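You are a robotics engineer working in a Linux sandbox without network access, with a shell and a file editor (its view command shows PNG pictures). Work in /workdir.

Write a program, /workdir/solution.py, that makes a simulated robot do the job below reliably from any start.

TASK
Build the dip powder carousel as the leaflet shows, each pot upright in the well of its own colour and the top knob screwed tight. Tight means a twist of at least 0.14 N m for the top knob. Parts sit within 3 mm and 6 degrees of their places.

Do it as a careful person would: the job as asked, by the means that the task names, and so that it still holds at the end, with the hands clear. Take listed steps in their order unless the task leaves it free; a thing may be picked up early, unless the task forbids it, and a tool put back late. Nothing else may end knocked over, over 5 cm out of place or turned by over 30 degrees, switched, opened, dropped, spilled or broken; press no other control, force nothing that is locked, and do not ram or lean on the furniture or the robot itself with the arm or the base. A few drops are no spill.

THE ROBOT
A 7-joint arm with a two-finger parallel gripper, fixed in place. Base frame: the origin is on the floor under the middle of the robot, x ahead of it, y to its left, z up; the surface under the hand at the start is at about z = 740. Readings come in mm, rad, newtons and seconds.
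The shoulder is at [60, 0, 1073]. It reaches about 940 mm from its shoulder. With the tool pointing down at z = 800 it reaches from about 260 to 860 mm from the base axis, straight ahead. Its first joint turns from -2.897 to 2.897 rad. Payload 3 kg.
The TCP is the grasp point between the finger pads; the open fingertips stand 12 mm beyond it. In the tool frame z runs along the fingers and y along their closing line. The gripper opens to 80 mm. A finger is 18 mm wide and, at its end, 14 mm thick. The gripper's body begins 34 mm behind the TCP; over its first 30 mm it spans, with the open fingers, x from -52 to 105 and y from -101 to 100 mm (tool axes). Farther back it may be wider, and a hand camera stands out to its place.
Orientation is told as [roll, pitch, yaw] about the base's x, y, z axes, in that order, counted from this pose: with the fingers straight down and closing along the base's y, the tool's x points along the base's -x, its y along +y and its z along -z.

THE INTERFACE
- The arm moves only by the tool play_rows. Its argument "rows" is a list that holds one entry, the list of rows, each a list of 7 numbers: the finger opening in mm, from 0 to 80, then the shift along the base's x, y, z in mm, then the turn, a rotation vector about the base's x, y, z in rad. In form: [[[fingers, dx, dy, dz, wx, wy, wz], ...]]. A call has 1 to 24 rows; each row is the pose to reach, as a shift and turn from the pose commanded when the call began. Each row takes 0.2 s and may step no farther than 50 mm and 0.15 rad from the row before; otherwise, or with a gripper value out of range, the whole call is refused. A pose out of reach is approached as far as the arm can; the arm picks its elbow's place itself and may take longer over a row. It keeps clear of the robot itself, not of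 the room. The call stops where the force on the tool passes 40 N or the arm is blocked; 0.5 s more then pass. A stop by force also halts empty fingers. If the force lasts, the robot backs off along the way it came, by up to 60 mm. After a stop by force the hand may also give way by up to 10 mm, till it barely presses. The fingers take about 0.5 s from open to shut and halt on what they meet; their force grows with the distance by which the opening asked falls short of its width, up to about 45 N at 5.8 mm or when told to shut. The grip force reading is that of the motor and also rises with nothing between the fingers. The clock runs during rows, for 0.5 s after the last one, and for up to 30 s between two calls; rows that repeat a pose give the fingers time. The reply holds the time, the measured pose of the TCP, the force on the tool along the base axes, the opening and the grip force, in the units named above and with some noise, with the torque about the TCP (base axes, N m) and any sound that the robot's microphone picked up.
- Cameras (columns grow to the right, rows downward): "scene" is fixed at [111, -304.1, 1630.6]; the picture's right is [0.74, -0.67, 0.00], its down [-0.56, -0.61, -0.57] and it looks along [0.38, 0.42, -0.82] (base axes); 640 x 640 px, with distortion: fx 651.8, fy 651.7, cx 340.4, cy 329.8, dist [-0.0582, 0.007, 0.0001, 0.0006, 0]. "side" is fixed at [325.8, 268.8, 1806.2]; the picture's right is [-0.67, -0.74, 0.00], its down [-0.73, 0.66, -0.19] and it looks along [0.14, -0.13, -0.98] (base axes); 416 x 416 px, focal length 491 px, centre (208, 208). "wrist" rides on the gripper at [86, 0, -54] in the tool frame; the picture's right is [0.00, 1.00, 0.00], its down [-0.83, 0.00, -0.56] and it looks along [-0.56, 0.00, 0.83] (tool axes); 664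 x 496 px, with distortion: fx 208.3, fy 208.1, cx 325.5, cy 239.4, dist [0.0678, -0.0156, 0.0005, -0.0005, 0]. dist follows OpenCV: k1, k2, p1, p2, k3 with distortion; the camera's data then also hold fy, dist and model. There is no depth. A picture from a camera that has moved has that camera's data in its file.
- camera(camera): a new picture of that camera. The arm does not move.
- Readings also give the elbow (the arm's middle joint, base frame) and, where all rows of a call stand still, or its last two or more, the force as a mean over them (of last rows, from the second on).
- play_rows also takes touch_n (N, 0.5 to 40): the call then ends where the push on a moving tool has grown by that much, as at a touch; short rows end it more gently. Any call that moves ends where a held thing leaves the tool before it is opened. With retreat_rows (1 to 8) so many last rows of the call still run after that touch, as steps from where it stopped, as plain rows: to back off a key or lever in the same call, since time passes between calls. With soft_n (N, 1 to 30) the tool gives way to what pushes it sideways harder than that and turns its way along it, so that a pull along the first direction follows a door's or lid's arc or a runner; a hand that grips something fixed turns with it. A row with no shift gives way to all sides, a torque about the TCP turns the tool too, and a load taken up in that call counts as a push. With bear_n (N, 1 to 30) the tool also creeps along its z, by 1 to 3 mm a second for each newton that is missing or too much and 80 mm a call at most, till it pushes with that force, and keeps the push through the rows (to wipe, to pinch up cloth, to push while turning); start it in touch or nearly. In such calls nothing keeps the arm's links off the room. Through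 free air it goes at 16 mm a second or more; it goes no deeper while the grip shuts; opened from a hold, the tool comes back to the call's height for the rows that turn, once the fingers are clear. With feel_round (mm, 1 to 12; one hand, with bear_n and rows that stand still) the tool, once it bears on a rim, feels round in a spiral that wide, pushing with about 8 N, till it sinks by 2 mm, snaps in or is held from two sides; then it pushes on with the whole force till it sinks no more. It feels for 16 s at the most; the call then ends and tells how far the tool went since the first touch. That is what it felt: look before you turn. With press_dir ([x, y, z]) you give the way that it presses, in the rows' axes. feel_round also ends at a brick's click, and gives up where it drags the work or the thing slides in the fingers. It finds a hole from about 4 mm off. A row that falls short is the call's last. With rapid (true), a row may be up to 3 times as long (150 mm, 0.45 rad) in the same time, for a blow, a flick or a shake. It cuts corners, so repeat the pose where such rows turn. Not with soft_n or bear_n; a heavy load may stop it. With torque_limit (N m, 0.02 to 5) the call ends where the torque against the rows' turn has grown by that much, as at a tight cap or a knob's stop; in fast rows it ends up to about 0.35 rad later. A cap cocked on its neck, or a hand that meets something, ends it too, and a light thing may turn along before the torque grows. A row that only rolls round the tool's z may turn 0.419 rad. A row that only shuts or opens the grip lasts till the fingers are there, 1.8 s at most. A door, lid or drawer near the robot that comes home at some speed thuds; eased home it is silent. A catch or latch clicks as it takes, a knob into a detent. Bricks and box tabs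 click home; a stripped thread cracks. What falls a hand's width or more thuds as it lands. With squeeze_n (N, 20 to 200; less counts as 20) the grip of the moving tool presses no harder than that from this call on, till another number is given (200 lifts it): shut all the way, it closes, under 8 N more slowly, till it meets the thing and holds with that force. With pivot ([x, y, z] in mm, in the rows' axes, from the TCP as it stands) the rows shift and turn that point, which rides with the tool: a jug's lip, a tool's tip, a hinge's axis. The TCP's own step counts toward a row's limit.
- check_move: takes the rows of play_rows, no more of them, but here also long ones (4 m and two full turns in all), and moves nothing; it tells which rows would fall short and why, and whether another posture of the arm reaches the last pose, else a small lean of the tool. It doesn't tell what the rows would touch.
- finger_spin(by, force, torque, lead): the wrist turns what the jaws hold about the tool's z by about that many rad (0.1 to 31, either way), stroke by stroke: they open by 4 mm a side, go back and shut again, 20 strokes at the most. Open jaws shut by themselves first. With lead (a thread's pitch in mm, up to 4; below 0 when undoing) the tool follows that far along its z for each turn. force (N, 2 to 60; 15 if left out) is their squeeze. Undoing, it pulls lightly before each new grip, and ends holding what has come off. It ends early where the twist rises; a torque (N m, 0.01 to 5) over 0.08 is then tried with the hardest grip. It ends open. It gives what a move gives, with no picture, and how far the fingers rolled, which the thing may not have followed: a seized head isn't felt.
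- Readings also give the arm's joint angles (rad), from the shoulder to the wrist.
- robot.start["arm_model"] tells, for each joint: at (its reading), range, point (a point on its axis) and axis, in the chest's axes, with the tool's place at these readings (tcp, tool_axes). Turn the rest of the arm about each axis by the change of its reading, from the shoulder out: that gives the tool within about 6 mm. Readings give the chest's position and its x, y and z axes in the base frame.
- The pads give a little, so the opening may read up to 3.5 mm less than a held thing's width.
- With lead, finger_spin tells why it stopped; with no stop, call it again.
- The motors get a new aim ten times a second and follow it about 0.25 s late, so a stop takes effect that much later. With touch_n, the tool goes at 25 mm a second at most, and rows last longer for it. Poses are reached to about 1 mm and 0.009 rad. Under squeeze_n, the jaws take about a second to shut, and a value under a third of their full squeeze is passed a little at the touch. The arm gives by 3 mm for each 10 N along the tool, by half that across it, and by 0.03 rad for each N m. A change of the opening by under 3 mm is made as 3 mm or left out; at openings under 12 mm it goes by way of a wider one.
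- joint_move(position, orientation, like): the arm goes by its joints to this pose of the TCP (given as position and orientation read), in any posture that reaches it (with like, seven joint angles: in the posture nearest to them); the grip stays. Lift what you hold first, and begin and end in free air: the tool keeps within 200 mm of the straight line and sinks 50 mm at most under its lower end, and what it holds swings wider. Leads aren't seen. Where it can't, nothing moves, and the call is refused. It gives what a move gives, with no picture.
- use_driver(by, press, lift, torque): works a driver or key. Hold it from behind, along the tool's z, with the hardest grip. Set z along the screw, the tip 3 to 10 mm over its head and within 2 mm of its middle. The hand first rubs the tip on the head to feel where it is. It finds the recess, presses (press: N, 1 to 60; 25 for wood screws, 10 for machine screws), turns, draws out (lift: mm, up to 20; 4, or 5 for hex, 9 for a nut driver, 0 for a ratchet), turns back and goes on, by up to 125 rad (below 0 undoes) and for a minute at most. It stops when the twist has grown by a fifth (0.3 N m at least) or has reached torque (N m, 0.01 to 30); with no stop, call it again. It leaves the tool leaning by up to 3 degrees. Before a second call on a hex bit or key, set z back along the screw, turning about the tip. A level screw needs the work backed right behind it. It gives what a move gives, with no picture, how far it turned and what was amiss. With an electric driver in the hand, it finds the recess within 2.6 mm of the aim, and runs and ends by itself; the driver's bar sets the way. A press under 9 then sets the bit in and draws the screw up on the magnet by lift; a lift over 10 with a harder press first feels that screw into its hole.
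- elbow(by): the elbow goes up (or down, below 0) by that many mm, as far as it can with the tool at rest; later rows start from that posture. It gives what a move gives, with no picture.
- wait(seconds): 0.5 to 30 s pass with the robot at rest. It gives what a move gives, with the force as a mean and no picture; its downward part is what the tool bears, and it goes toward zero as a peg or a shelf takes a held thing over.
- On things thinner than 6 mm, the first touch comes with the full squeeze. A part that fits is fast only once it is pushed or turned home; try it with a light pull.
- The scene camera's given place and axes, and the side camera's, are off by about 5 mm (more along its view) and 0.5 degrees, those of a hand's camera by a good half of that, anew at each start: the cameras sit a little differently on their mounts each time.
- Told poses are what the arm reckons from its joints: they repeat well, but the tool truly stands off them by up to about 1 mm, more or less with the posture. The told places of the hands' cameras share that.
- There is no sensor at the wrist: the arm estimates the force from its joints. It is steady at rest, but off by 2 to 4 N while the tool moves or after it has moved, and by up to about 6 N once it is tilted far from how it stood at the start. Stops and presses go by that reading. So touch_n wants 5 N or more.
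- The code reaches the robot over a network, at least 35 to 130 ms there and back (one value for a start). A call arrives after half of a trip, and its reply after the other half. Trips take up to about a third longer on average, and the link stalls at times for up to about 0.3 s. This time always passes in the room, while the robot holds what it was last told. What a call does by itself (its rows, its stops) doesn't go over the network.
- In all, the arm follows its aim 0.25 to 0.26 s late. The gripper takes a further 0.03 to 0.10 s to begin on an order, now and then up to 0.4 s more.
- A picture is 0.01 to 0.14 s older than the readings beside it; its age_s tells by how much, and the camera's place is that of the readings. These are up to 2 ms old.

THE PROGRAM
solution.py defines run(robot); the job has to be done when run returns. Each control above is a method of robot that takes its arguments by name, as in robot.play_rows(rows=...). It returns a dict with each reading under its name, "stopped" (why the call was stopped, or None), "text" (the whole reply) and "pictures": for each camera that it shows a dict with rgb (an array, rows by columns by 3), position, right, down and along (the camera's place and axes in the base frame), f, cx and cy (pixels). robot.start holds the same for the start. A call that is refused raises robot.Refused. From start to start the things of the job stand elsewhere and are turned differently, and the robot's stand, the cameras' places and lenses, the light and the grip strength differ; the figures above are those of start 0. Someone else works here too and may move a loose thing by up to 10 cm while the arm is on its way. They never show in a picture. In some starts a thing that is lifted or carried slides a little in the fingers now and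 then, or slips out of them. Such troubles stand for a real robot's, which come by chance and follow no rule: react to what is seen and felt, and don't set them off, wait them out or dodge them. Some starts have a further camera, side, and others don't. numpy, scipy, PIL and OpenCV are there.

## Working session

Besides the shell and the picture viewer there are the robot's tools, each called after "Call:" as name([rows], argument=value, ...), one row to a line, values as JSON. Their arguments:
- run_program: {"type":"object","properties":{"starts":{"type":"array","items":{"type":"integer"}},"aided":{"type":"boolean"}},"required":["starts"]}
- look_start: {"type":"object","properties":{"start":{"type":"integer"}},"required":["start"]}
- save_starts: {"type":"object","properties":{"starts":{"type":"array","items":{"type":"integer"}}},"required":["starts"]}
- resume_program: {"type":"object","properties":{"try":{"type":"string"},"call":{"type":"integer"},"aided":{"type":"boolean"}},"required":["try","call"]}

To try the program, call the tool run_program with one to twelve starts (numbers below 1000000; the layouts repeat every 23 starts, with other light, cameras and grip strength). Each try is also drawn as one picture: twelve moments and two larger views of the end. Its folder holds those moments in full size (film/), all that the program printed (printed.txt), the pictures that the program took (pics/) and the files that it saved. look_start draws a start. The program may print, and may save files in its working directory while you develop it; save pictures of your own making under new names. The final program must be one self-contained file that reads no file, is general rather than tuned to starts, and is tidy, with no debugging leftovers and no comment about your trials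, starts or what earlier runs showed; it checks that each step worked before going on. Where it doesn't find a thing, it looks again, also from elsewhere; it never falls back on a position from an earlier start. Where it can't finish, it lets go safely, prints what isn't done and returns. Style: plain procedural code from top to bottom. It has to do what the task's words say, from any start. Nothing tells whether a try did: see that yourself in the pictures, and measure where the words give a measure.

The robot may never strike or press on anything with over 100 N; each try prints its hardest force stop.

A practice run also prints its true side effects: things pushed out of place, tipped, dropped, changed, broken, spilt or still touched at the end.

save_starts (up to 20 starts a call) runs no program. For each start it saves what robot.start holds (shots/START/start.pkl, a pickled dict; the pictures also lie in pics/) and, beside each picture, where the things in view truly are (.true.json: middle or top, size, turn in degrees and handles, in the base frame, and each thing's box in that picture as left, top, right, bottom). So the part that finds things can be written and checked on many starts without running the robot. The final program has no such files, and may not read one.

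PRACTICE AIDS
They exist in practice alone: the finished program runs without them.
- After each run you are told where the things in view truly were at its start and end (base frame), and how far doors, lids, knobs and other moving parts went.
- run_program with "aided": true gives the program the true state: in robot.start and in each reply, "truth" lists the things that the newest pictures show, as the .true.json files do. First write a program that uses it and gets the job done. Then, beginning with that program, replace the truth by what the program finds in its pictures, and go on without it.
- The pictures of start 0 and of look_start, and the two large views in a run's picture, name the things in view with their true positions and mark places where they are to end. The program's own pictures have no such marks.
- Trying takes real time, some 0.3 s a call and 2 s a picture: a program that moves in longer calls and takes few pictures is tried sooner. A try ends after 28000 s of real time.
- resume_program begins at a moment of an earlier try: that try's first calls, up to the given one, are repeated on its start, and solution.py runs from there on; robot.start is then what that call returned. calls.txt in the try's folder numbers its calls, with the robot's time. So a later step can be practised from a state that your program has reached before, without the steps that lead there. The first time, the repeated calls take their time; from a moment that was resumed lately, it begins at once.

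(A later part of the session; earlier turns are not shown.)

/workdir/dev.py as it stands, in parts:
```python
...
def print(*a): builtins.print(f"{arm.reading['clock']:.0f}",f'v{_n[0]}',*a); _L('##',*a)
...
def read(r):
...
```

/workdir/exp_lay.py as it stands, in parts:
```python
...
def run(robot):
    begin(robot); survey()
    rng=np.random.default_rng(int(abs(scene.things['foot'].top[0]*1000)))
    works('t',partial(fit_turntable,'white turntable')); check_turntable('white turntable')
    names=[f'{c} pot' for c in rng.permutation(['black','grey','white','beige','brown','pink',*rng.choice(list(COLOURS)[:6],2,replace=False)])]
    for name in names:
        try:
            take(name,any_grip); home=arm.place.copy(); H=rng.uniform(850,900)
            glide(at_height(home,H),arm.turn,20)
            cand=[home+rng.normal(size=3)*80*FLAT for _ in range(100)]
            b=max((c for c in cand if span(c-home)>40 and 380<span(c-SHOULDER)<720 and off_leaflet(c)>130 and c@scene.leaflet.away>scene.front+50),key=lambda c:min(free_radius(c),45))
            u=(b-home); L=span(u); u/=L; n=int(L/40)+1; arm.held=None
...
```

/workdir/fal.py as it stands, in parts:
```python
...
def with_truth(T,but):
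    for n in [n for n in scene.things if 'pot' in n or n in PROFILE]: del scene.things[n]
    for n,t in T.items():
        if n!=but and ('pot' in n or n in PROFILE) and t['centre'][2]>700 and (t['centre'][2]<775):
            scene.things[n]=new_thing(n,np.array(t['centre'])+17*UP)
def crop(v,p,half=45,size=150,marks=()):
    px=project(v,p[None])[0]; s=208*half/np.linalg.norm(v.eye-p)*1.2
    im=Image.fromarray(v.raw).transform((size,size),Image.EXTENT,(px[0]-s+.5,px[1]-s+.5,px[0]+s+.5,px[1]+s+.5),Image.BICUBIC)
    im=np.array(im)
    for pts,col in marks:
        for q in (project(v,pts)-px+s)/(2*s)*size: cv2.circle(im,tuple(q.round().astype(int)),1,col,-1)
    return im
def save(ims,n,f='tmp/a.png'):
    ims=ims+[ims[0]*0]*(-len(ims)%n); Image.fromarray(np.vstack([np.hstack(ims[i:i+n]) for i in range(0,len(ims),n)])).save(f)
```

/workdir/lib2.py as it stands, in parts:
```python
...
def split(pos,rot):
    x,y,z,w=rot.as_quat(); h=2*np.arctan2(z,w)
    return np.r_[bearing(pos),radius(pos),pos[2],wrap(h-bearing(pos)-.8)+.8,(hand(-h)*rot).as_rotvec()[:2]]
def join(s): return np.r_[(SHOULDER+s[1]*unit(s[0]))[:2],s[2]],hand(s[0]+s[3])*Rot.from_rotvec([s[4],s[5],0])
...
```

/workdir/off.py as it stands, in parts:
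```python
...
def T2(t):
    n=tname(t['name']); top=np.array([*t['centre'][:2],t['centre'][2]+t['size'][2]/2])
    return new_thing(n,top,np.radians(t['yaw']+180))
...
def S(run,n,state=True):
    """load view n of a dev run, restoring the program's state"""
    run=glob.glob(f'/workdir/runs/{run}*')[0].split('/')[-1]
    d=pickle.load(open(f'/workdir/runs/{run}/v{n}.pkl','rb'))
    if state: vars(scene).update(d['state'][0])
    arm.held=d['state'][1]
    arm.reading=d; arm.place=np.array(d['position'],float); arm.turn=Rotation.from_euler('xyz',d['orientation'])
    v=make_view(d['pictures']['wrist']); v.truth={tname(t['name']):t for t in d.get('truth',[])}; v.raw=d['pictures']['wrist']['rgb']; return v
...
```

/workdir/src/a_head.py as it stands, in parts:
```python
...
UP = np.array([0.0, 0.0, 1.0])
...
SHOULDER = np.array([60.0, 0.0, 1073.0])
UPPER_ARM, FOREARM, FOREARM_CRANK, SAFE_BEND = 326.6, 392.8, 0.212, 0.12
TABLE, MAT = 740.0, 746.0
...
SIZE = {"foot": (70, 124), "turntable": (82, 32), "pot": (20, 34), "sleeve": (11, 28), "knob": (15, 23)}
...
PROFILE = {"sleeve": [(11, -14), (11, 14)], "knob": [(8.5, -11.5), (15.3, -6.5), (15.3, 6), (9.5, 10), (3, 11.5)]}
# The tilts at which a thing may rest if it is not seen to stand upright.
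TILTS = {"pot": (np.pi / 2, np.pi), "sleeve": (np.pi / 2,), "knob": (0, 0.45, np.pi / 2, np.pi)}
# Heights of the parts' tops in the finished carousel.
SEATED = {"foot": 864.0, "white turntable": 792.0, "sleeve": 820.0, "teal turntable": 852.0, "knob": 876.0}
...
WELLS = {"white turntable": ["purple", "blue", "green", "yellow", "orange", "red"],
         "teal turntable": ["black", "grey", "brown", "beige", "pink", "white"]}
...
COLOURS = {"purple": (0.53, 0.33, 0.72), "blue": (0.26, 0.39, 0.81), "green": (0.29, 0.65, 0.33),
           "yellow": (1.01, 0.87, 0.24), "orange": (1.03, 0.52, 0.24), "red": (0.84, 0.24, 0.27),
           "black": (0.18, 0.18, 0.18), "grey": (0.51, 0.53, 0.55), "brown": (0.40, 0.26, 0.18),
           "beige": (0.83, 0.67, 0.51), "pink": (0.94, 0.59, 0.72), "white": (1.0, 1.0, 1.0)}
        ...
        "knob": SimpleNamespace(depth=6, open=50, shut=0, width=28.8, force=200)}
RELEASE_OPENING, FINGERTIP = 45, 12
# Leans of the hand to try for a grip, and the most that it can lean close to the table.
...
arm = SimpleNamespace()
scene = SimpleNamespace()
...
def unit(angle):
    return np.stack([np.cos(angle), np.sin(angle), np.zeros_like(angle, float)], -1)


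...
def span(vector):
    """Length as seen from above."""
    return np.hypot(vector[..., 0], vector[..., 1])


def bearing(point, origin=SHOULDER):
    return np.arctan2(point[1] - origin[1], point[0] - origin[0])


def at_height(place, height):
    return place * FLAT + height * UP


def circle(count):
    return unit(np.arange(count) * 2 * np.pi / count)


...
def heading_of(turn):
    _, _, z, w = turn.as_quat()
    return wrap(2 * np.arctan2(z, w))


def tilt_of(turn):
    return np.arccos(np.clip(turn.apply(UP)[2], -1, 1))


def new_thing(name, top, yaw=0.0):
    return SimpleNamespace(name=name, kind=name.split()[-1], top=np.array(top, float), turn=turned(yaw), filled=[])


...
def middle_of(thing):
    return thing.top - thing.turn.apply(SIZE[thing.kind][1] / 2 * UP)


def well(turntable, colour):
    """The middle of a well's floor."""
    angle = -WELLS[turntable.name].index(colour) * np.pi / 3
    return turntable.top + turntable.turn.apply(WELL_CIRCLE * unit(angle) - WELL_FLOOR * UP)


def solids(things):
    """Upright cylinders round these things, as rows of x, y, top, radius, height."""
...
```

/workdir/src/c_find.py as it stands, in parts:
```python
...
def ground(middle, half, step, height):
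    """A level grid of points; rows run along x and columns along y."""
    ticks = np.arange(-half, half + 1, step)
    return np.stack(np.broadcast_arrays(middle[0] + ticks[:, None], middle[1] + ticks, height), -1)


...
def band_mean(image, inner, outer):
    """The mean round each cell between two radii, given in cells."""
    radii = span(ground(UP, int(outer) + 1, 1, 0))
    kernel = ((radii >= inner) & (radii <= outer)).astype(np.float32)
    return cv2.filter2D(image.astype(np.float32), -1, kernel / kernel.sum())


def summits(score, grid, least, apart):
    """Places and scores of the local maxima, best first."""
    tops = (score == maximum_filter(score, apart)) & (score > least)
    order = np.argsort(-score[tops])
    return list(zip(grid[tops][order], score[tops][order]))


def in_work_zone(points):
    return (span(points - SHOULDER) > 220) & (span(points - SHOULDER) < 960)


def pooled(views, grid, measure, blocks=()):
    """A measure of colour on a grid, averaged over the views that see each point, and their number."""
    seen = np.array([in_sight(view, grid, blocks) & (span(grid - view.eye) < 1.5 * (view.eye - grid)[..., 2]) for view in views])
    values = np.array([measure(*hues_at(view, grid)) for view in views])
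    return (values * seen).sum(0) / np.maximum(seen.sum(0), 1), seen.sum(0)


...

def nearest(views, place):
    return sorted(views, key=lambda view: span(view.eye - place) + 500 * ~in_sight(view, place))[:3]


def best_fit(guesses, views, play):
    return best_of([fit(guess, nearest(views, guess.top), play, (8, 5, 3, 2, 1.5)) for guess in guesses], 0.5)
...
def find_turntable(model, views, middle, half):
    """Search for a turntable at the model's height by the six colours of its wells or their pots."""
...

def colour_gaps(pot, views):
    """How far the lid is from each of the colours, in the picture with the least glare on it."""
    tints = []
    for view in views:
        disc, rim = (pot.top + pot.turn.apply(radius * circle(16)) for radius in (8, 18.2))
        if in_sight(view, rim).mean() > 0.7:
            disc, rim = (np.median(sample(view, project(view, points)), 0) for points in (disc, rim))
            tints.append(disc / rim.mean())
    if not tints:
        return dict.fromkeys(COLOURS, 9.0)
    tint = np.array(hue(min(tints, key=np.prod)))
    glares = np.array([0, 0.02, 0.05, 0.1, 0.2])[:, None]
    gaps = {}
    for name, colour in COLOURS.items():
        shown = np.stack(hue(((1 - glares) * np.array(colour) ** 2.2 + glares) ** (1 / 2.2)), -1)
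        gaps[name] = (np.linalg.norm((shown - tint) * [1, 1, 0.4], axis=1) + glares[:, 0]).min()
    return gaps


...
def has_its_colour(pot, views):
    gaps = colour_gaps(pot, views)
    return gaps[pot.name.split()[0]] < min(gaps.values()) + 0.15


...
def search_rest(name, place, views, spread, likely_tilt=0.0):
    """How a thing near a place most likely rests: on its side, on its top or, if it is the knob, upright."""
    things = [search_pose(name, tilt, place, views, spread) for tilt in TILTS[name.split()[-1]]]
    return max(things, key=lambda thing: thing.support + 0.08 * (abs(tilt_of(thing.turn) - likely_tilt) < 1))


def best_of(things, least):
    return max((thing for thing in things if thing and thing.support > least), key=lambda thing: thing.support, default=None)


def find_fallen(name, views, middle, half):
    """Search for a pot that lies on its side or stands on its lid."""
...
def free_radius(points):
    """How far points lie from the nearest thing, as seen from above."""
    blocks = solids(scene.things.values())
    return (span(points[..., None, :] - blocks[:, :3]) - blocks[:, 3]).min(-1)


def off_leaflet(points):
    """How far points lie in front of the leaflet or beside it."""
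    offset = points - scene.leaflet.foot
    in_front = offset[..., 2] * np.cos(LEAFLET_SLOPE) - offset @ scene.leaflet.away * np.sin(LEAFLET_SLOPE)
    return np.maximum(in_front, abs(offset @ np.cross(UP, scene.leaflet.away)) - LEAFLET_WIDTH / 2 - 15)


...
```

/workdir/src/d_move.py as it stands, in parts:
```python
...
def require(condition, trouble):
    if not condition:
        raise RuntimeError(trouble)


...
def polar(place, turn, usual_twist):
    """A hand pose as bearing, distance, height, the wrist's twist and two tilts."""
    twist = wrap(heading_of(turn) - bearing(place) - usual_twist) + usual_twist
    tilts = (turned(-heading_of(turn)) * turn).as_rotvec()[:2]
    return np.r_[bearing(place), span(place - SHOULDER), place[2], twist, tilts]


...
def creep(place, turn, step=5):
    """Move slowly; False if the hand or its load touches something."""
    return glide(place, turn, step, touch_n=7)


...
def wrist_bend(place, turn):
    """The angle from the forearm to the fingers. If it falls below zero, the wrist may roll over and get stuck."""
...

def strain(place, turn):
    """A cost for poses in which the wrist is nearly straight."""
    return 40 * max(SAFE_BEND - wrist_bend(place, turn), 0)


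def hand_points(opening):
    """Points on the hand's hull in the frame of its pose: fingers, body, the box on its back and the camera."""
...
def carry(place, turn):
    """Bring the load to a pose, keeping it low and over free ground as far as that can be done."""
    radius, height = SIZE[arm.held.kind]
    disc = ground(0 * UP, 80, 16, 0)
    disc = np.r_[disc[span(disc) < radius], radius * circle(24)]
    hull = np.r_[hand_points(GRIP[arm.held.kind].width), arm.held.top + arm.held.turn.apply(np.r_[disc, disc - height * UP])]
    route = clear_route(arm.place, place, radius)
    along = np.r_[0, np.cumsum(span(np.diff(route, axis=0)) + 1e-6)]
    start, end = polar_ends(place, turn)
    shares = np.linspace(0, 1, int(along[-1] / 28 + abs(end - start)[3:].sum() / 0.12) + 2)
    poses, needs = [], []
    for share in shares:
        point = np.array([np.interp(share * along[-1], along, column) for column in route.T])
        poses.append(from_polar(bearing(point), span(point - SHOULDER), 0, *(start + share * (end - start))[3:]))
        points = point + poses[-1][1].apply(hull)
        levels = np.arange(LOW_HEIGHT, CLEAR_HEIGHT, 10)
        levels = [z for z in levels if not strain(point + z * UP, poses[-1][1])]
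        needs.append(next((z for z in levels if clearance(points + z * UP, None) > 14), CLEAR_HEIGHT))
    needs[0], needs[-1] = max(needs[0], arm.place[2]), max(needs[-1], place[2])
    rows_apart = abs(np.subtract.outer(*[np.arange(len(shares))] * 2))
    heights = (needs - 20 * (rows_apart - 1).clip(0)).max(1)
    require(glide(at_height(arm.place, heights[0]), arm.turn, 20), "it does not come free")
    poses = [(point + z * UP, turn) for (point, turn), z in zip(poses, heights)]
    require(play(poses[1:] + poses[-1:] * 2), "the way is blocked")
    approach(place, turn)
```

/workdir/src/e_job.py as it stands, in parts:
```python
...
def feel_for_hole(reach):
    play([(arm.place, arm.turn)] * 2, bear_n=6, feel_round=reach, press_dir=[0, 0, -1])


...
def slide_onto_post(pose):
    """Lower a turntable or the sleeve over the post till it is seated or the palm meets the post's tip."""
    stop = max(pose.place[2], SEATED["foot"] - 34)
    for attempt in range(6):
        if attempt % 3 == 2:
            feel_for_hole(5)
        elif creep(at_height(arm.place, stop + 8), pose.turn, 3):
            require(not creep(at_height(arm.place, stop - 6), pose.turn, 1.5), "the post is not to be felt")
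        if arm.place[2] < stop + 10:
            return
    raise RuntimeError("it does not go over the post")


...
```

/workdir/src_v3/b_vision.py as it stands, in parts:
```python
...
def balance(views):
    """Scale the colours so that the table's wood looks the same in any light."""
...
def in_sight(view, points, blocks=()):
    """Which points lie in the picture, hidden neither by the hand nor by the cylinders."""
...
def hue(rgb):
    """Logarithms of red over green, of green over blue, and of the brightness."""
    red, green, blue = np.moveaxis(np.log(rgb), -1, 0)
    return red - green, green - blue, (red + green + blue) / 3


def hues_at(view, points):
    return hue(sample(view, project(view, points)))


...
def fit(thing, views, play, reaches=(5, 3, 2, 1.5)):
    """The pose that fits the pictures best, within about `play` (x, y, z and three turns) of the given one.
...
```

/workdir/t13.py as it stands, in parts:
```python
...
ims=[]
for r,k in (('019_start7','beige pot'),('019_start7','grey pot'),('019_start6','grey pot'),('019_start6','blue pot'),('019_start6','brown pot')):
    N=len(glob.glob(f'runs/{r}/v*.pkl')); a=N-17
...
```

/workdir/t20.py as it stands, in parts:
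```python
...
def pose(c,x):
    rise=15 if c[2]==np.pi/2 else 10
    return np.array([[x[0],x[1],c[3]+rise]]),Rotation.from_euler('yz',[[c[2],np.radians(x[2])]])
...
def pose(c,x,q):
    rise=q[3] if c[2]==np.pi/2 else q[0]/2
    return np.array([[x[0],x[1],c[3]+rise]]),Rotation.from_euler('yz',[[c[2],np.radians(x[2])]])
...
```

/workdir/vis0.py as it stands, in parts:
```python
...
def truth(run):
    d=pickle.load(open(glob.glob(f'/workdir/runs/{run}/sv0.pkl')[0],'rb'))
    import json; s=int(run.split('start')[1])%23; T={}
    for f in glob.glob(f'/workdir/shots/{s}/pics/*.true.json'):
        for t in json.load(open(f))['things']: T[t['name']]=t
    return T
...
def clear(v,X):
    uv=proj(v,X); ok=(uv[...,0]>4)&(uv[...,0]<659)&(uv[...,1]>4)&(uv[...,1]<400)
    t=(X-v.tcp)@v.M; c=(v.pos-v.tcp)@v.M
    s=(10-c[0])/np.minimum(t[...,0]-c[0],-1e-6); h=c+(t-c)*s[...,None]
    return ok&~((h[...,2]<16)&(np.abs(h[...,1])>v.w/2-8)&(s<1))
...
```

View /workdir/tmp/a.png

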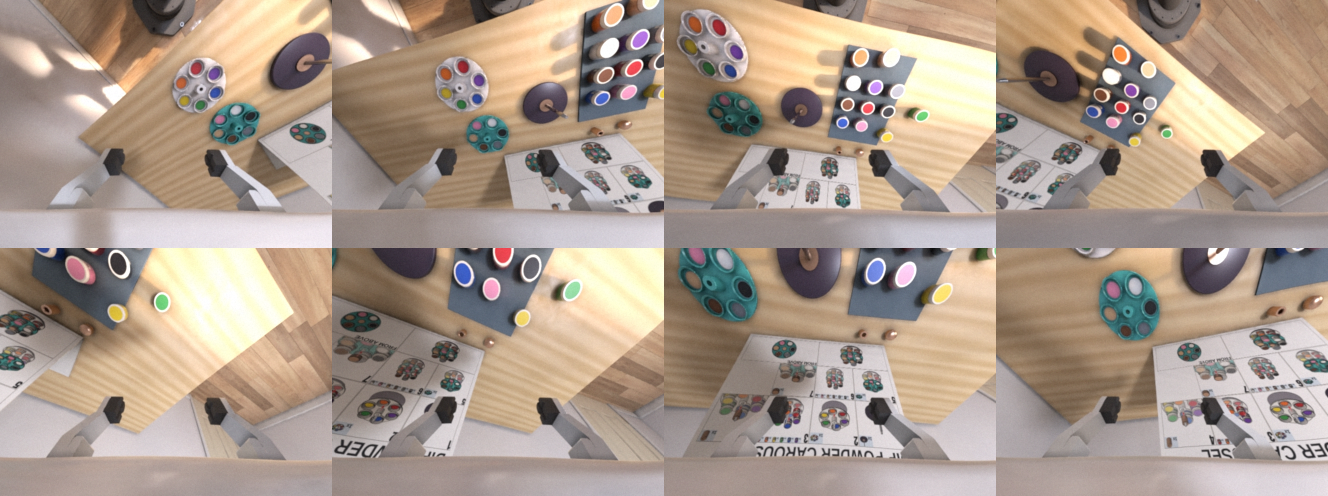

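```bash
cd /workdir && cat > t30.py <<'EOF'
exec(open('fal.py').read())
vs=[S('028_start99',n) for n in range(1,10)]; balance(vs); print(scene.white)
T={}
for v in vs: T.update(v.truth)
t=T2(T['white turntable']); 
for v in nearest(vs,t.top):
    print([np.round(hues_at(v,well(t,c)[None]),2).ravel().tolist() for c in WELLS[t.name]].__repr__().replace('0000000','')[:0], np.array([np.ravel(hues_at(v,well(t,c)[None])) for c in WELLS[t.name]]).T)
print(np.array([hue(0.75*np.array(COLOURS[c])) for c in WELLS[t.name]]).T)
_bf=best_fit
def best_fit(g,v,p):
    for x in g:
        f=fit(x,nearest(v,x.top),p,(8,5,3,2,1.5)); print('guess',x.top,heading_of(x.turn),f.top,f.support,f.sought,[ (m.sought,len(m.points)) for m in f.matches])
    return _bf(g,v,p)
print(t.top,heading_of(t.turn))
area = vs, SHOULDER + 550 * unit(scene.middle), 600
scene.things={}
f=find_turntable(new_thing('white turntable',(TABLE+33)*UP),*area)
EOF
python3 t30.py
```

```text
[241.47 237.79 250.53]
 [[ 0.49 -0.42 -0.79  0.13  0.68  1.26]
 [-0.77 -0.7   0.63  1.19  0.78 -0.08]
 [-0.89 -1.1  -1.24 -0.85 -1.03 -1.21]]
 [[ 0.41 -0.38 -0.79  0.14  0.64  1.04]
 [-0.68 -0.63  0.62  1.2   0.61 -0.08]
 [-0.74 -0.92 -1.18 -0.78 -0.86 -0.97]]
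 [[ 0.5  -0.37 -0.66  0.16  0.71  1.33]
 [-0.77 -0.62  0.65  1.19  0.85 -0.04]
 [-0.88 -1.21 -1.47 -1.15 -1.16 -1.28]]
[[ 0.47 -0.41 -0.81  0.15  0.68  1.25]
 [-0.78 -0.73  0.68  1.29  0.77 -0.12]
 [-0.98 -1.12 -1.21 -0.81 -0.97 -1.26]]
[544. 154. 772.] 2.443460952792061
guess [537.54 155.53 773.  ] 2.4870941840919194 [539.86 154.64 771.06] 0.48828125 512 [(np.int64(192), 192), (np.int64(192), 79), (np.int64(128), 38)]
guess [437.54 191.53 773.  ] 0.0 [438.97 200.56 776.94] 0.07317073170731707 451 [(np.int64(164), 24), (np.int64(148), 10), (np.int64(139), 4)]
guess [589.54 251.53 773.  ] -1.3089969389957474 [592.93 246.17 768.83] 0.10089686098654709 446 [(np.int64(128), 8), (np.int64(126), 6), (np.int64(192), 38)]
```

```bash
cd /workdir && python3 - <<'EOF'
def sub(f,a,b):
    s=open(f).read(); assert s.count(a)==1,(f,a,s.count(a)); open(f,'w').write(s.replace(a,b))
C='src/c_find.py'; E='src/e_job.py'; D='src/d_move.py'; A='src/a_head.py'
sub(C,'''def nearest(views, place):
    return sorted(views, key=lambda view: span(view.eye - place) + 500 * ~in_sight(view, place))[:3]
''','''def nearest(views, place):
    """The best pictures of a place; only one until the camera is calibrated, as several would disagree."""
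    views = sorted(views, key=lambda view: span(view.eye - place) + 500 * ~in_sight(view, place))
    return views[:3 if scene.mount.any() else 1]
''')
sub(C,'''def colour_gaps(pot, views):''','''def colour_gaps(pot, views, glare_cost=1.0):''')
sub(C,"glares = np.array([0, 0.02, 0.05, 0.1, 0.2])[:, None]","glares = np.array([0, 0.02, 0.05, 0.1, 0.2, 0.3, 0.45, 0.6])[:, None]")
sub(C,"axis=1) + glares[:, 0]).min()","axis=1) + glare_cost * glares[:, 0]).min()")
sub(C,'''    gaps = colour_gaps(pot, views)
    return gaps[pot.name.split()[0]] < min(gaps.values()) + 0.15
''','''    return colour_gaps(pot, views, glare_cost=0.1)[pot.name.split()[0]] < 0.35
''')
sub(C,'''    """How a thing near a place most likely rests: on its side, on its top or, if it is the knob, upright."""
''','''    """How a thing near a place most likely rests: upright, on its side or on its top."""
    views = [view for view in views if in_sight(view, place)] or views
''')
sub(A,'''# The tilts at which a thing may rest if it is not seen to stand upright.
TILTS = {"pot": (np.pi / 2, np.pi),''','''# The tilts at which a thing may rest if it is not seen to stand upright.
TILTS = {"pot": (0, np.pi / 2, np.pi),''')
sub(E,'''    stop = max(pose.place[2], SEATED["foot"] - 34)
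    for attempt in range(6):
        if attempt % 3 == 2:
            feel_for_hole(5)
        elif creep(at_height(arm.place, stop + 8), pose.turn, 3):
            require(not creep(at_height(arm.place, stop - 6), pose.turn, 1.5), "the post is not to be felt")
        if arm.place[2] < stop + 10:
            return
''','''    stop = max(pose.place[2] + 1, SEATED["foot"] + 3 - PALM)
    for attempt in range(6):
        if attempt % 3 == 2:
            feel_for_hole(5)
        elif creep(at_height(arm.place, stop + 8), pose.turn, 3):
            creep(at_height(arm.place, stop), pose.turn, 1.5)
        if arm.place[2] < stop + 9:
            return
''')
sub(E,"till it is seated or the palm meets the post's tip.","till it is about seated or the palm is just over the post's tip.")
sub(A,"RELEASE_OPENING, FINGERTIP = 45, 12","RELEASE_OPENING, FINGERTIP, PALM = 45, 12, 34")
sub(D,'''def strain(place, turn):
    """A cost for poses in which the wrist is nearly straight."""
    return 40 * max(SAFE_BEND - wrist_bend(place, turn), 0)
''','''def strain(place, turn):
    """A cost for poses in which the wrist is nearly straight, or rolls so that its last joint nears its end."""
    bend = wrist_bend(place, turn)
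    roll = np.arctan2(turn.apply(-UP) @ unit(bearing(place) + np.pi / 2), max(bend, SAFE_BEND))
    return 40 * max(SAFE_BEND - bend, 0) + 10 * max(abs(polar(place, turn, 0.8)[3] + roll - 0.8) - 2.5, 0)
''')
sub(D,"if not strain(point + z * UP, poses[-1][1])]","if wrist_bend(point + z * UP, poses[-1][1]) > SAFE_BEND]")
EOF
cat >> fal.py <<'EOF'
_s0=surveys
def surveys():
    yield from _s0()
    for r in ('028_start27','028_start48','028_start120','028_start146'):
        for l in open(f'runs/{r}/log.txt'):
            if 'SURVEY' in l: yield r,int(l.split()[-1])
def load(r,a):
    S(r,30 if r.startswith('019') else a+8); vs=[S(r,i,False) for i in range(a,a+9)]; arm.held=None
    for v in vs: v.held=solids([])
    T={}
    for v in vs: T.update(v.truth)
    return vs,T
EOF
cat > t31.py <<'EOF'
exec(open('fal.py').read())
import sys
if len(sys.argv)>1: exec(open(sys.argv[1]).read())
_sr=search_rest; C=[]
def search_rest(*a):
    C.append(_sr(*a)); return C[-1]
def job(x):
    r,a=x; vs,T=load(r,a); out=[]
    for n,t in T.items():
        p=np.array(t['centre'])
        if 'pot' in n and t['tilt']>60 and p[2]>700:
            with_truth(T,n); C.clear()
            find_fallen(n,vs,SHOULDER+550*unit(scene.middle),600)
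            ok=[c for c in C if free_radius(middle_of(c))>4]
            good=max([c for c in ok if span(middle_of(c)-p)<8 and abs(np.degrees(tilt_of(c.turn))-t['tilt'])<30],key=lambda c:c.support,default=None)
            bad=max([c for c in ok if not(span(middle_of(c)-p)<8 and abs(np.degrees(tilt_of(c.turn))-t['tilt'])<30)],key=lambda c:c.support,default=None)
            g,b=(good.support if good else 0),(bad.support if bad else 0)
            out.append(f"{n[:3]}{'U' if t['tilt']>150 else ''} {g*100:.0f}/{b*100:.0f}"+(f"!({span(middle_of(bad)-p):.0f},{np.degrees(tilt_of(bad.turn)):.0f})" if b>g else ''))
    return f"{r[4:]}.{a} "+' '.join(out)
from multiprocessing import Pool
with Pool(2) as P:
    for l in P.imap(job,list(surveys())): print(l)
EOF
time OMP_NUM_THREADS=1 python3 t31.py
```

```text
start1.61 yel 72/6 gre 60/8 pur 58/24 whi 66/35 bro 53/23 gre 56/54 bla 46/29
start1.70 yel 70/5 gre 75/8 pur 59/41 whi 64/36 bro 53/23 gre 59/48 bla 48/26
start6.60 red 77/5 yel 57/6 blu 48/18 whiU 0/79!(1,0) bro 68/20 greU 0/52!(387,180)
start6.69 red 68/5 yel 52/6 blu 47/6 whiU 0/79!(0,0) bro 59/21 greU 0/44!(476,180)
start7.63 red 59/4 yel 57/5 gre 56/7 purU 57/4 whi 61/27 bei 0/30!(342,90) bro 41/24 gre 58/29 bla 39/19
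start7.72 red 72/4 yel 54/5 gre 53/6 purU 45/4 whi 74/33 bei 0/31!(340,90) bro 45/26 gre 51/36 bla 38/23
start27.68 bla 0/36!(17,180)
start27.78 bla 34/29
start27.88 bla 27/20
start27.43 bla 33/21
start27.52 bla 29/18
start48.44 bro 46/20 gre 50/54!(405,180)
start48.53 bro 47/17 gre 55/49
start120.43 gre 46/37
start120.52 gre 50/42
start146.44 bei 0/43!(24,90)
start146.53 bei 0/48!(24,90)
real	1m58.320s
user	3m47.899s
sys	0m1.586s
```

```bash
cd /workdir && cat > t32.py <<'EOF'
exec(open('fal.py').read())
ims=[]
for r,a,n in (('019_start7',63,'beige pot'),('028_start146',44,'beige pot'),('027_start27',68,'black pot'),('028_start48',44,'grey pot'),('019_start6',60,'grey pot'),('019_start1',61,'grey pot')):
    vs,T=load(r,a); p=np.array(T[n]['centre']); with_truth(T,n)
    f=find_fallen(n,vs,SHOULDER+550*unit(scene.middle),600)
    g=search_rest(n,p,nearest(vs,p),2); print(n,p,f and (middle_of(f),f.support),middle_of(g),tilt_of(g.turn),g.support,free_radius(p),off_leaflet(p))
    for t in (f or g,g):
        for v in nearest(vs,middle_of(t))[:2]:
            ims.append(crop(v,middle_of(t),marks=[(t.top+t.turn.apply(20*circle(12)),(255,0,0)),(t.top+t.turn.apply(19*circle(12)-34*UP),(0,255,0))]))
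save(ims,8)
EOF
python3 t32.py
```

```text
beige pot [346. 316. 760.] (array([653.35, 465.14, 761.7 ]), np.float64(0.3031933963164415)) [344.02 316.6  760.7 ] 1.5707963267948966 0.5006042368641579 30.695167422546305 294.4468374659809
beige pot [206. 747. 760.] (array([193.99, 726.46, 761.85]), np.float64(0.43040801152217345)) [207.06 745.57 760.41] 1.5707963267948963 0.40764715010731506 39.464274989274024 191.49495705941973
black pot [383. 216. 766.] (array([388.4 , 200.23, 759.15]), np.float64(0.3622257813639706)) [383.85 215.52 760.  ] 1.5707963267948966 0.2927971135122191 38.18934610390462 277.34133753712956
grey pot [214. 738. 760.] (array([167.6 , 336.09, 760.42]), np.float64(0.5381419326749208)) [214.3  737.05 761.12] 1.5707963267948963 0.49881758515005625 44.031242374328485 168.45024318189246
grey pot [ 99. 752. 757.] (array([119.55, 365.07, 758.2 ]), np.float64(0.5210567507774575)) [ 99.04 753.13 757.54] 0.0 0.3021560268312379 26.09772228646444 255.00690962076646
grey pot [323. 561. 766.] (array([323.68, 560.01, 764.49]), np.float64(0.5595310087871457)) [323.3  561.56 766.  ] 1.5707963267948966 0.5799565475963346 26.22769732530488 224.8971615301821
```

View /workdir/tmp/a.png

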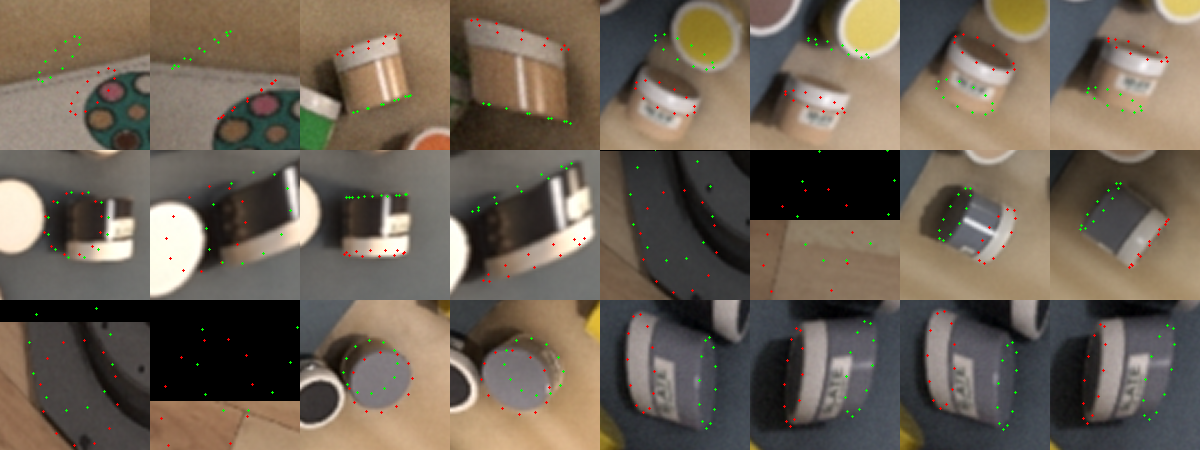

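```bash
cd /workdir && cat > newpot.py <<'EOF'
PROFILE = dict(PROFILE, pot=[(18.5, -17), (20, 6), (20, 16), (19, 17)])
def silhouette_step(kind, middles, turns, view, blur):
    """The change of the hues across the silhouettes of things in these poses, and the lengths of its pieces."""
    axes, (radii, heights) = turns.apply(UP)[:, None], np.transpose(PROFILE[kind])
    ray = view.eye - middles.mean(0)
    outs = Rotation.align_vectors([ray], [UP])[0].apply(circle(24))
    along = (outs * axes).sum(-1, keepdims=True)
    across = np.sqrt(1.001 - along ** 2)
    outermost = np.argmax(radii * across + heights * along, -1)[..., None]
    corners = middles[:, None] + heights[outermost] * axes + radii[outermost] * (outs - along * axes) / across
    chords, gap = np.roll(corners, 1, 1) - corners, max(blur, np.linalg.norm(ray) / 130) * outs
    edge = np.array([corners + share * chords for share in (0.2, 0.5, 0.8)])
    return np.subtract(hues_at(view, edge - gap), hues_at(view, edge + gap)), np.linalg.norm(np.cross(chords, ray), axis=-1)

def pot_likeness(colour, middles, turns, views, blur):
    out, up = circle(12), np.tile(UP, (12, 1))
    whites = np.r_[20 * out + 8.5 * up, 20 * out + 14.5 * up, 18.3 * out + 17 * up, 15 * out - 17 * up]
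    tinted = np.r_[19 * out + 3 * up, 19 * out - 14.5 * up, 14 * out + 17 * up, 16 * out - 17 * up]
    normals = np.r_[out, out, up, -up]
    whites, tinted, normals = (np.einsum("nij,pj->npi", turns.as_matrix(), points) for points in (whites, tinted, normals))
    wanted = np.array(hue(np.array(COLOURS[colour]))) * [1, 1, 0.4]
    total = 0
    for view in views:
        rays = view.eye - middles[:, None]
        facing = ((normals * rays).sum(-1) / np.linalg.norm(rays, axis=-1) - 0.15).clip(0) * (normals[..., 2] > -0.3)
        facing[:, 24:] *= ENDW
        white, tint = (np.stack(hues_at(view, middles[:, None] + points), -1) for points in (whites, tinted))
        white[:, 36:] = 0, 0, np.clip(tint[:, 36:, 2].mean() - wanted[2] / 0.4, -0.9, -0.1)
        step = (tint - white) * [1, 1, 0.4]
        share = (step @ wanted / (wanted @ wanted + 1e-6)).clip(0.65, 1.15)
        error = np.linalg.norm(step - share[..., None] * wanted, axis=-1) / (0.1 + 0.15 * np.linalg.norm(wanted))
        match = 1 / (1 + error ** 4 + (span(white - 0.03) / 0.2) ** 4 + np.exp(-6 * (white[..., 2] + 1.3)))
        steps, lengths = silhouette_step("pot", middles, turns, view, blur)
        edge = np.average(np.tanh(np.linalg.norm(steps.T * [8, 8, 3], axis=-1).T ** POW).mean(0), 1, lengths)
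        total += np.array([np.average(match, 1, facing + 1e-6), edge])
    return (total / len(views)).prod(0)
ENDW=0.7; POW=2
def search_pose(name, tilt, place, views, spread):
    thing, random = new_thing(name, place), np.random.default_rng(0)
    radius, height = SIZE[thing.kind]
    rise = radius if np.sin(tilt) > 0.9 else height / 2
    poses = np.c_[np.tile(at_height(place, TABLE + 3 + rise), (24, 1)), np.arange(24) * np.pi / 12]
    for scale in 0.55 ** np.arange(6):
        poses = np.repeat(poses, 10, 0) + scale * random.normal(size=(240, 4)) * [spread, spread, 2, 0.3]
        poses[:, 2] = poses[:, 2].clip(TABLE + rise, MAT + rise)
        turns = Rotation.from_euler("yz", np.c_[np.full(240, tilt), poses[:, 3]])
        scores = pot_likeness(name.split()[0], poses[:, :3], turns, views, max(1.2, 5 * scale))
        best = np.argsort(-scores)[:24]
        poses = poses[best]
    if tilt > 1:
        thing.turn = turns[best[0]]
    thing.top, thing.support = poses[0, :3] + thing.turn.apply(height / 2 * UP), scores.max()
    return thing

def find_fallen(name, views, middle, half):
    grid = ground(middle, half, 4, TABLE + 38)
    free = in_work_zone(grid) & (off_leaflet(grid) > 15) & (free_radius(grid) > 6) & (grid @ scene.leaflet.away > scene.front - 100)
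    pots = []
    for measure_colour, count in ((partial(is_like, name.split()[0]), 5), (lambda rg, gb, light: np.exp(light - abs(rg) - abs(gb)), 10)):
        share, seen = pooled(views, grid, measure_colour)
        score = (band_mean(share, 0, 2) - band_mean(share, 6, 9)) * free * (band_mean(seen > 0, 0, 9) > 0.99)
        for place, _ in summits(score, grid, 0.03, 9)[:count]:
            pots.append(search_rest(name, place, nearest(views, place), 9))
    return best_of([pot for pot in pots if free_radius(middle_of(pot)) > 4], 0.3)
EOF
cat >> fal.py <<'EOF'
_load=load
def load(r,a):
    o=_load(r,a)
    if not hasattr(scene,'front') or r.startswith('019'): scene.front=min(t.top@scene.leaflet.away for t in scene.things.values())
    return o
EOF
time OMP_NUM_THREADS=1 python3 t31.py newpot.py
```

```text
start1.61 yel 94/2 gre 88/2 pur 78/1 whi 77/38 bro 77/51 gre 75/44 bla 76/37
start1.70 yel 96/2 gre 94/3 pur 76/2 whi 77/47 bro 84/33 gre 70/52 bla 76/64
start6.60 red 94/2 yel 86/2 blu 56/23 whiU 0/88!(1,0) bro 88/33 greU 72/40
start6.69 red 89/1 yel 80/2 blu 54/17 whiU 0/89!(1,0) bro 77/25 greU 71/42
start7.63 red 73/2 yel 89/2 gre 85/2 purU 80/2 whi 80/44 bei 83/41 bro 58/50 gre 80/35 bla 73/59
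start7.72 red 93/2 yel 91/2 gre 82/2 purU 83/1 whi 89/36 bei 83/43 bro 64/36 gre 72/31 bla 83/54
start27.68 bla 71/47
start27.78 bla 68/40
start27.88 bla 66/38
start27.43 bla 56/50
start27.52 bla 51/40
start48.44 bro 64/23 gre 76/41
start48.53 bro 70/26 gre 73/33
start120.43 gre 77/38
start120.52 gre 70/40
start146.44 bei 51/46
start146.53 bei 57/40
real	2m38.411s
user	5m7.942s
sys	0m1.946s
```

```bash
cd /workdir && cat > t32.py <<'EOF'
exec(open('fal.py').read()); exec(open('newpot.py').read())
ims=[]
_sr=search_rest; C=[]
def search_rest(*a):
    C.append(_sr(*a)); return C[-1]
for r,a,n in (('019_start1',70,'black pot'),('019_start7',63,'black pot'),('019_start7',63,'brown pot'),('028_start27',43,'black pot'),('028_start146',44,'beige pot'),('019_start1',70,'grey pot')):
    vs,T=load(r,a); p=np.array(T[n]['centre']); with_truth(T,n); C.clear()
    f=find_fallen(n,vs,SHOULDER+550*unit(scene.middle),600)
    g=max([c for c in C if free_radius(middle_of(c))>4 and not(span(middle_of(c)-p)<8 and abs(np.degrees(tilt_of(c.turn))-90)<30)],key=lambda c:c.support)
    print(n,p,middle_of(g),tilt_of(g.turn),g.support,free_radius(middle_of(g)))
    for t in (f,g):
        for v in nearest(vs,middle_of(t))[:2]:
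            ims.append(crop(v,middle_of(t),marks=[(t.top+t.turn.apply(20*circle(12)),(255,0,0)),(t.top+t.turn.apply(19*circle(12)-34*UP),(0,255,0))]))
save(ims,8)
EOF
python3 t32.py
```

```text
black pot [287. 532. 766.] [302.1  531.07 758.99] 3.141592653589793 0.6360880281569312 16.507778094940512
black pot [295. 508. 766.] [371.36 114.59 760.95] 3.141592653589793 0.5925652217310917 169.88420048518776
brown pot [363. 443. 760.] [408.02  77.82 760.69] 3.141592653589793 0.5000736531076008 205.55548420478672
black pot [422. 406. 760.] [247.71 262.99 762.99] 3.141592653589793 0.4990632710067393 137.77766590908817
beige pot [206. 747. 760.] [197.61 727.64 762.1 ] 3.141592653589793 0.459604039092472 20.07920162923204
grey pot [323. 561. 766.] [319.12 565.6  757.1 ] 3.141592653589793 0.5180659166274344 26.480150507240417
```

View /workdir/tmp/a.png

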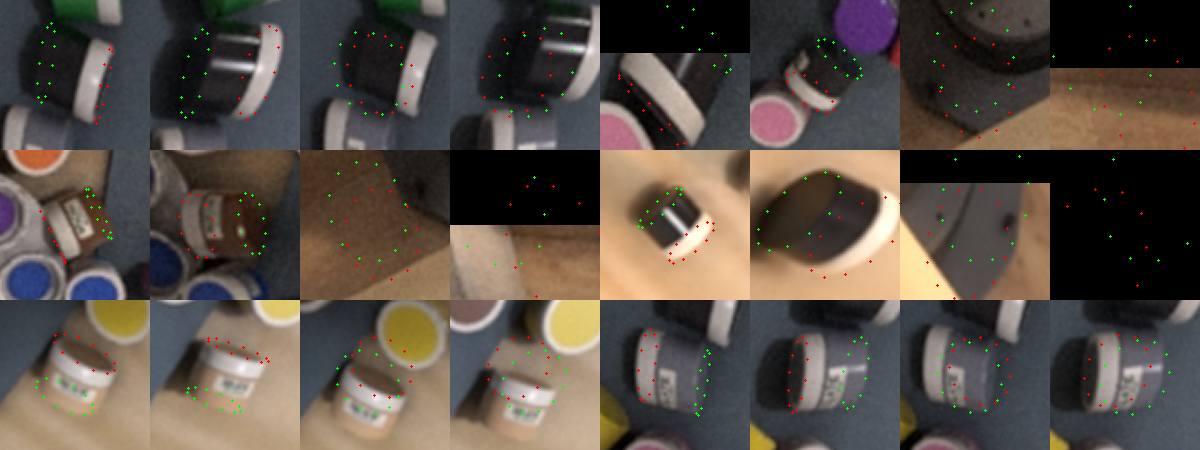

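```bash
cd /workdir && sed -i 's/return (total \/ len(views)).prod(0)/return ((total \/ len(views)) ** [[1], [2]]).prod(0)/; s/^ENDW=0.7/ENDW=0.4/' newpot.py && time OMP_NUM_THREADS=1 python3 t31.py newpot.py
cat > t33.py <<'EOF'
exec(open('fal.py').read()); exec(open('newpot.py').read())
ims=[]
for r in ('028_start27','028_start48','028_start120','028_start146'):
    for l in open(f'runs/{r}/log.txt'):
        if 'CLOSE' in l:
            n=' '.join(l.split()[2:4]); k=int(l.split()[-1]); vs=[S(r,k),S(r,k+1)]; p=np.array(vs[0].truth[n]['centre'])
            o=[]
            for V_ in (vs[:1],vs[1:],vs):
                fs=[search_pose(n,t,p+[2,-2,0],[v for v in V_ if in_sight(v,p)] or V_,4) for t in TILTS['pot']]
                o.append(f"{np.array([f.support for f in fs])} {middle_of(fs[1])-p} {np.degrees(bearing(fs[1].turn.apply(UP),0*UP)):.0f}")
            print(n,[bool(in_sight(v,p)) for v in vs],*o); t=fs[1]
            for v in vs: ims.append(crop(v,middle_of(t),marks=[(t.top+t.turn.apply(20*circle(12)),(255,0,0)),(t.top+t.turn.apply(19*circle(12)-34*UP),(0,255,0))]))
save(ims,5)
EOF
python3 t33.py
```

```text
start1.61 yel 95/1 gre 90/1 pur 80/1 whi 76/29 bro 76/41 gre 69/28 bla 70/20
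start1.70 yel 97/1 gre 94/4 pur 77/2 whi 79/36 bro 84/22 gre 70/37 bla 71/50
start6.60 red 94/1 yel 84/1 blu 53/16 whiU 0/79!(1,0) bro 87/17 greU 59/23
start6.69 red 90/1 yel 79/1 blu 51/3 whiU 0/84!(1,0) bro 73/9 greU 57/26
start7.63 red 73/1 yel 91/1 gre 86/1 purU 71/1 whi 80/21 bei 77/22 bro 57/27 gre 83/20 bla 71/46
start7.72 red 93/1 yel 92/1 gre 84/1 purU 74/1 whi 90/32 bei 78/26 bro 59/22 gre 72/13 bla 82/43
start27.68 bla 66/32
start27.78 bla 67/24
start27.88 bla 64/20
start27.43 bla 57/18
start27.52 bla 53/31
start48.44 bro 63/19 gre 75/25
start48.53 bro 67/21 gre 76/22
start120.43 gre 75/22
start120.52 gre 73/19
start146.44 bei 37/32
start146.53 bei 43/28
black pot [True, True] [0.07 0.67 0.16] [1.87 0.4  0.07] 88 [0.09 0.42 0.14] [-2.57 -0.09  1.34] 82 [0.05 0.46 0.12] [ 1.71 -0.75  0.36] 89
brown pot [True, True] [0.12 0.62 0.3 ] [-0.54  0.67  0.32] 20 [0.12 0.59 0.17] [-1.03 -0.06  0.  ] 25 [0.08 0.57 0.19] [-0.38 -0.21  0.28] 24
grey pot [True, True] [0.15 0.94 0.26] [ 0.31 -0.21  2.3 ] 137 [0.15 0.75 0.16] [3.38 2.03 0.5 ] 135 [0.12 0.8  0.19] [1.09 0.28 0.57] 138
grey pot [True, True] [0.17 0.81 0.22] [ 0.38 -0.05  0.  ] 141 [0.11 0.83 0.11] [-0.72 -0.7   1.45] 137 [0.11 0.8  0.15] [ 0.06 -0.8   0.45] 137
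beige pot [True, True] [0.06 0.45 0.25] [ 1.38 -2.44  6.  ] -124 [0.06 0.5  0.32] [ 1.57 -0.95  3.75] -126 [0.06 0.42 0.27] [ 1.67 -1.93  5.04] -121
real	2m33.074s
user	4m58.431s
sys	0m1.645s
```

View /workdir/tmp/a.png

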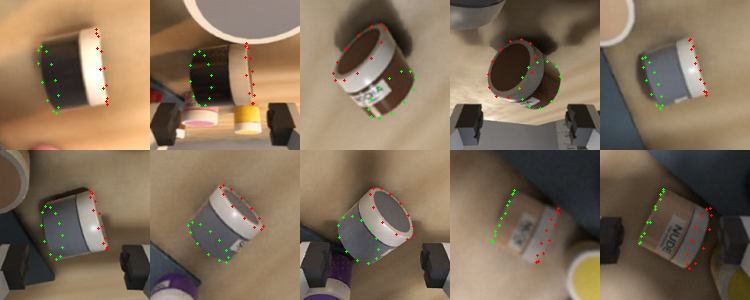

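```bash
cd /workdir && cat > t34.py <<'EOF'
exec(open('fal.py').read()); exec(open('newpot.py').read())
for r,a in (('019_start1',61),('019_start1',70),('019_start7',63),('019_start7',72)):
    vs,T=load(r,a); p=np.array(T['white pot']['centre']); V_=[v for v in nearest(vs,p) if in_sight(v,p)]
    t=search_pose('white pot',np.pi/2,p,V_,4); m=middle_of(t); ax=t.turn.apply(UP); out=t.turn.apply(circle(24)); hs=np.arange(-9,9.1,1)
    for v in V_[:2]:
        ray=(v.eye-m)/np.linalg.norm(v.eye-m); o=out[out@ray>0.4]
        L=hues_at(v,m+19.3*o[:,None]+hs[:,None]*ax)[2]; L=np.median(L-np.median(L,1,keepdims=True),0)
        print(r,a,int(np.degrees(bearing(ax,0*UP))),(L*100).round().astype(int))
EOF
python3 t34.py
```

```text
019_start1 61 -20 [  0  -2  -5 -13 -14  -8  -1   1   1   1   1   0   0   0   0   1   0   0   0]
019_start1 61 -20 [  1  -1 -10 -15  -4  -2  -1   0   0   1   1   0   0   1   0   0   1   1   1]
019_start1 70 155 [  0   1   1   0   0   0   0   0   1   0   0   0   1  -2 -11 -16 -10  -5  -1]
019_start1 70 155 [  0   0  -1  -1   0   0   0   1   1   1   1   1   2   0 -11 -22 -14  -1   3]
019_start7 63 -164 [  0   0   0   0   1   0   1   2   2   1   1   0  -1  -2 -10 -17 -11  -4  -2]
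019_start7 63 -164 [  0   0   0   1   2   2   0   0   0   0   1   1   0   0  -3 -14 -19  -9  -3]
019_start7 72 14 [ -3  -5 -10 -12  -9  -2   1   0   1   1   2   1   0   0   0   1   1   0   0]
019_start7 72 14 [ 2  0 -2 -6 -7 -7 -2  0  1  2  2  2  0 -1  0  1  0  0 -1]
```

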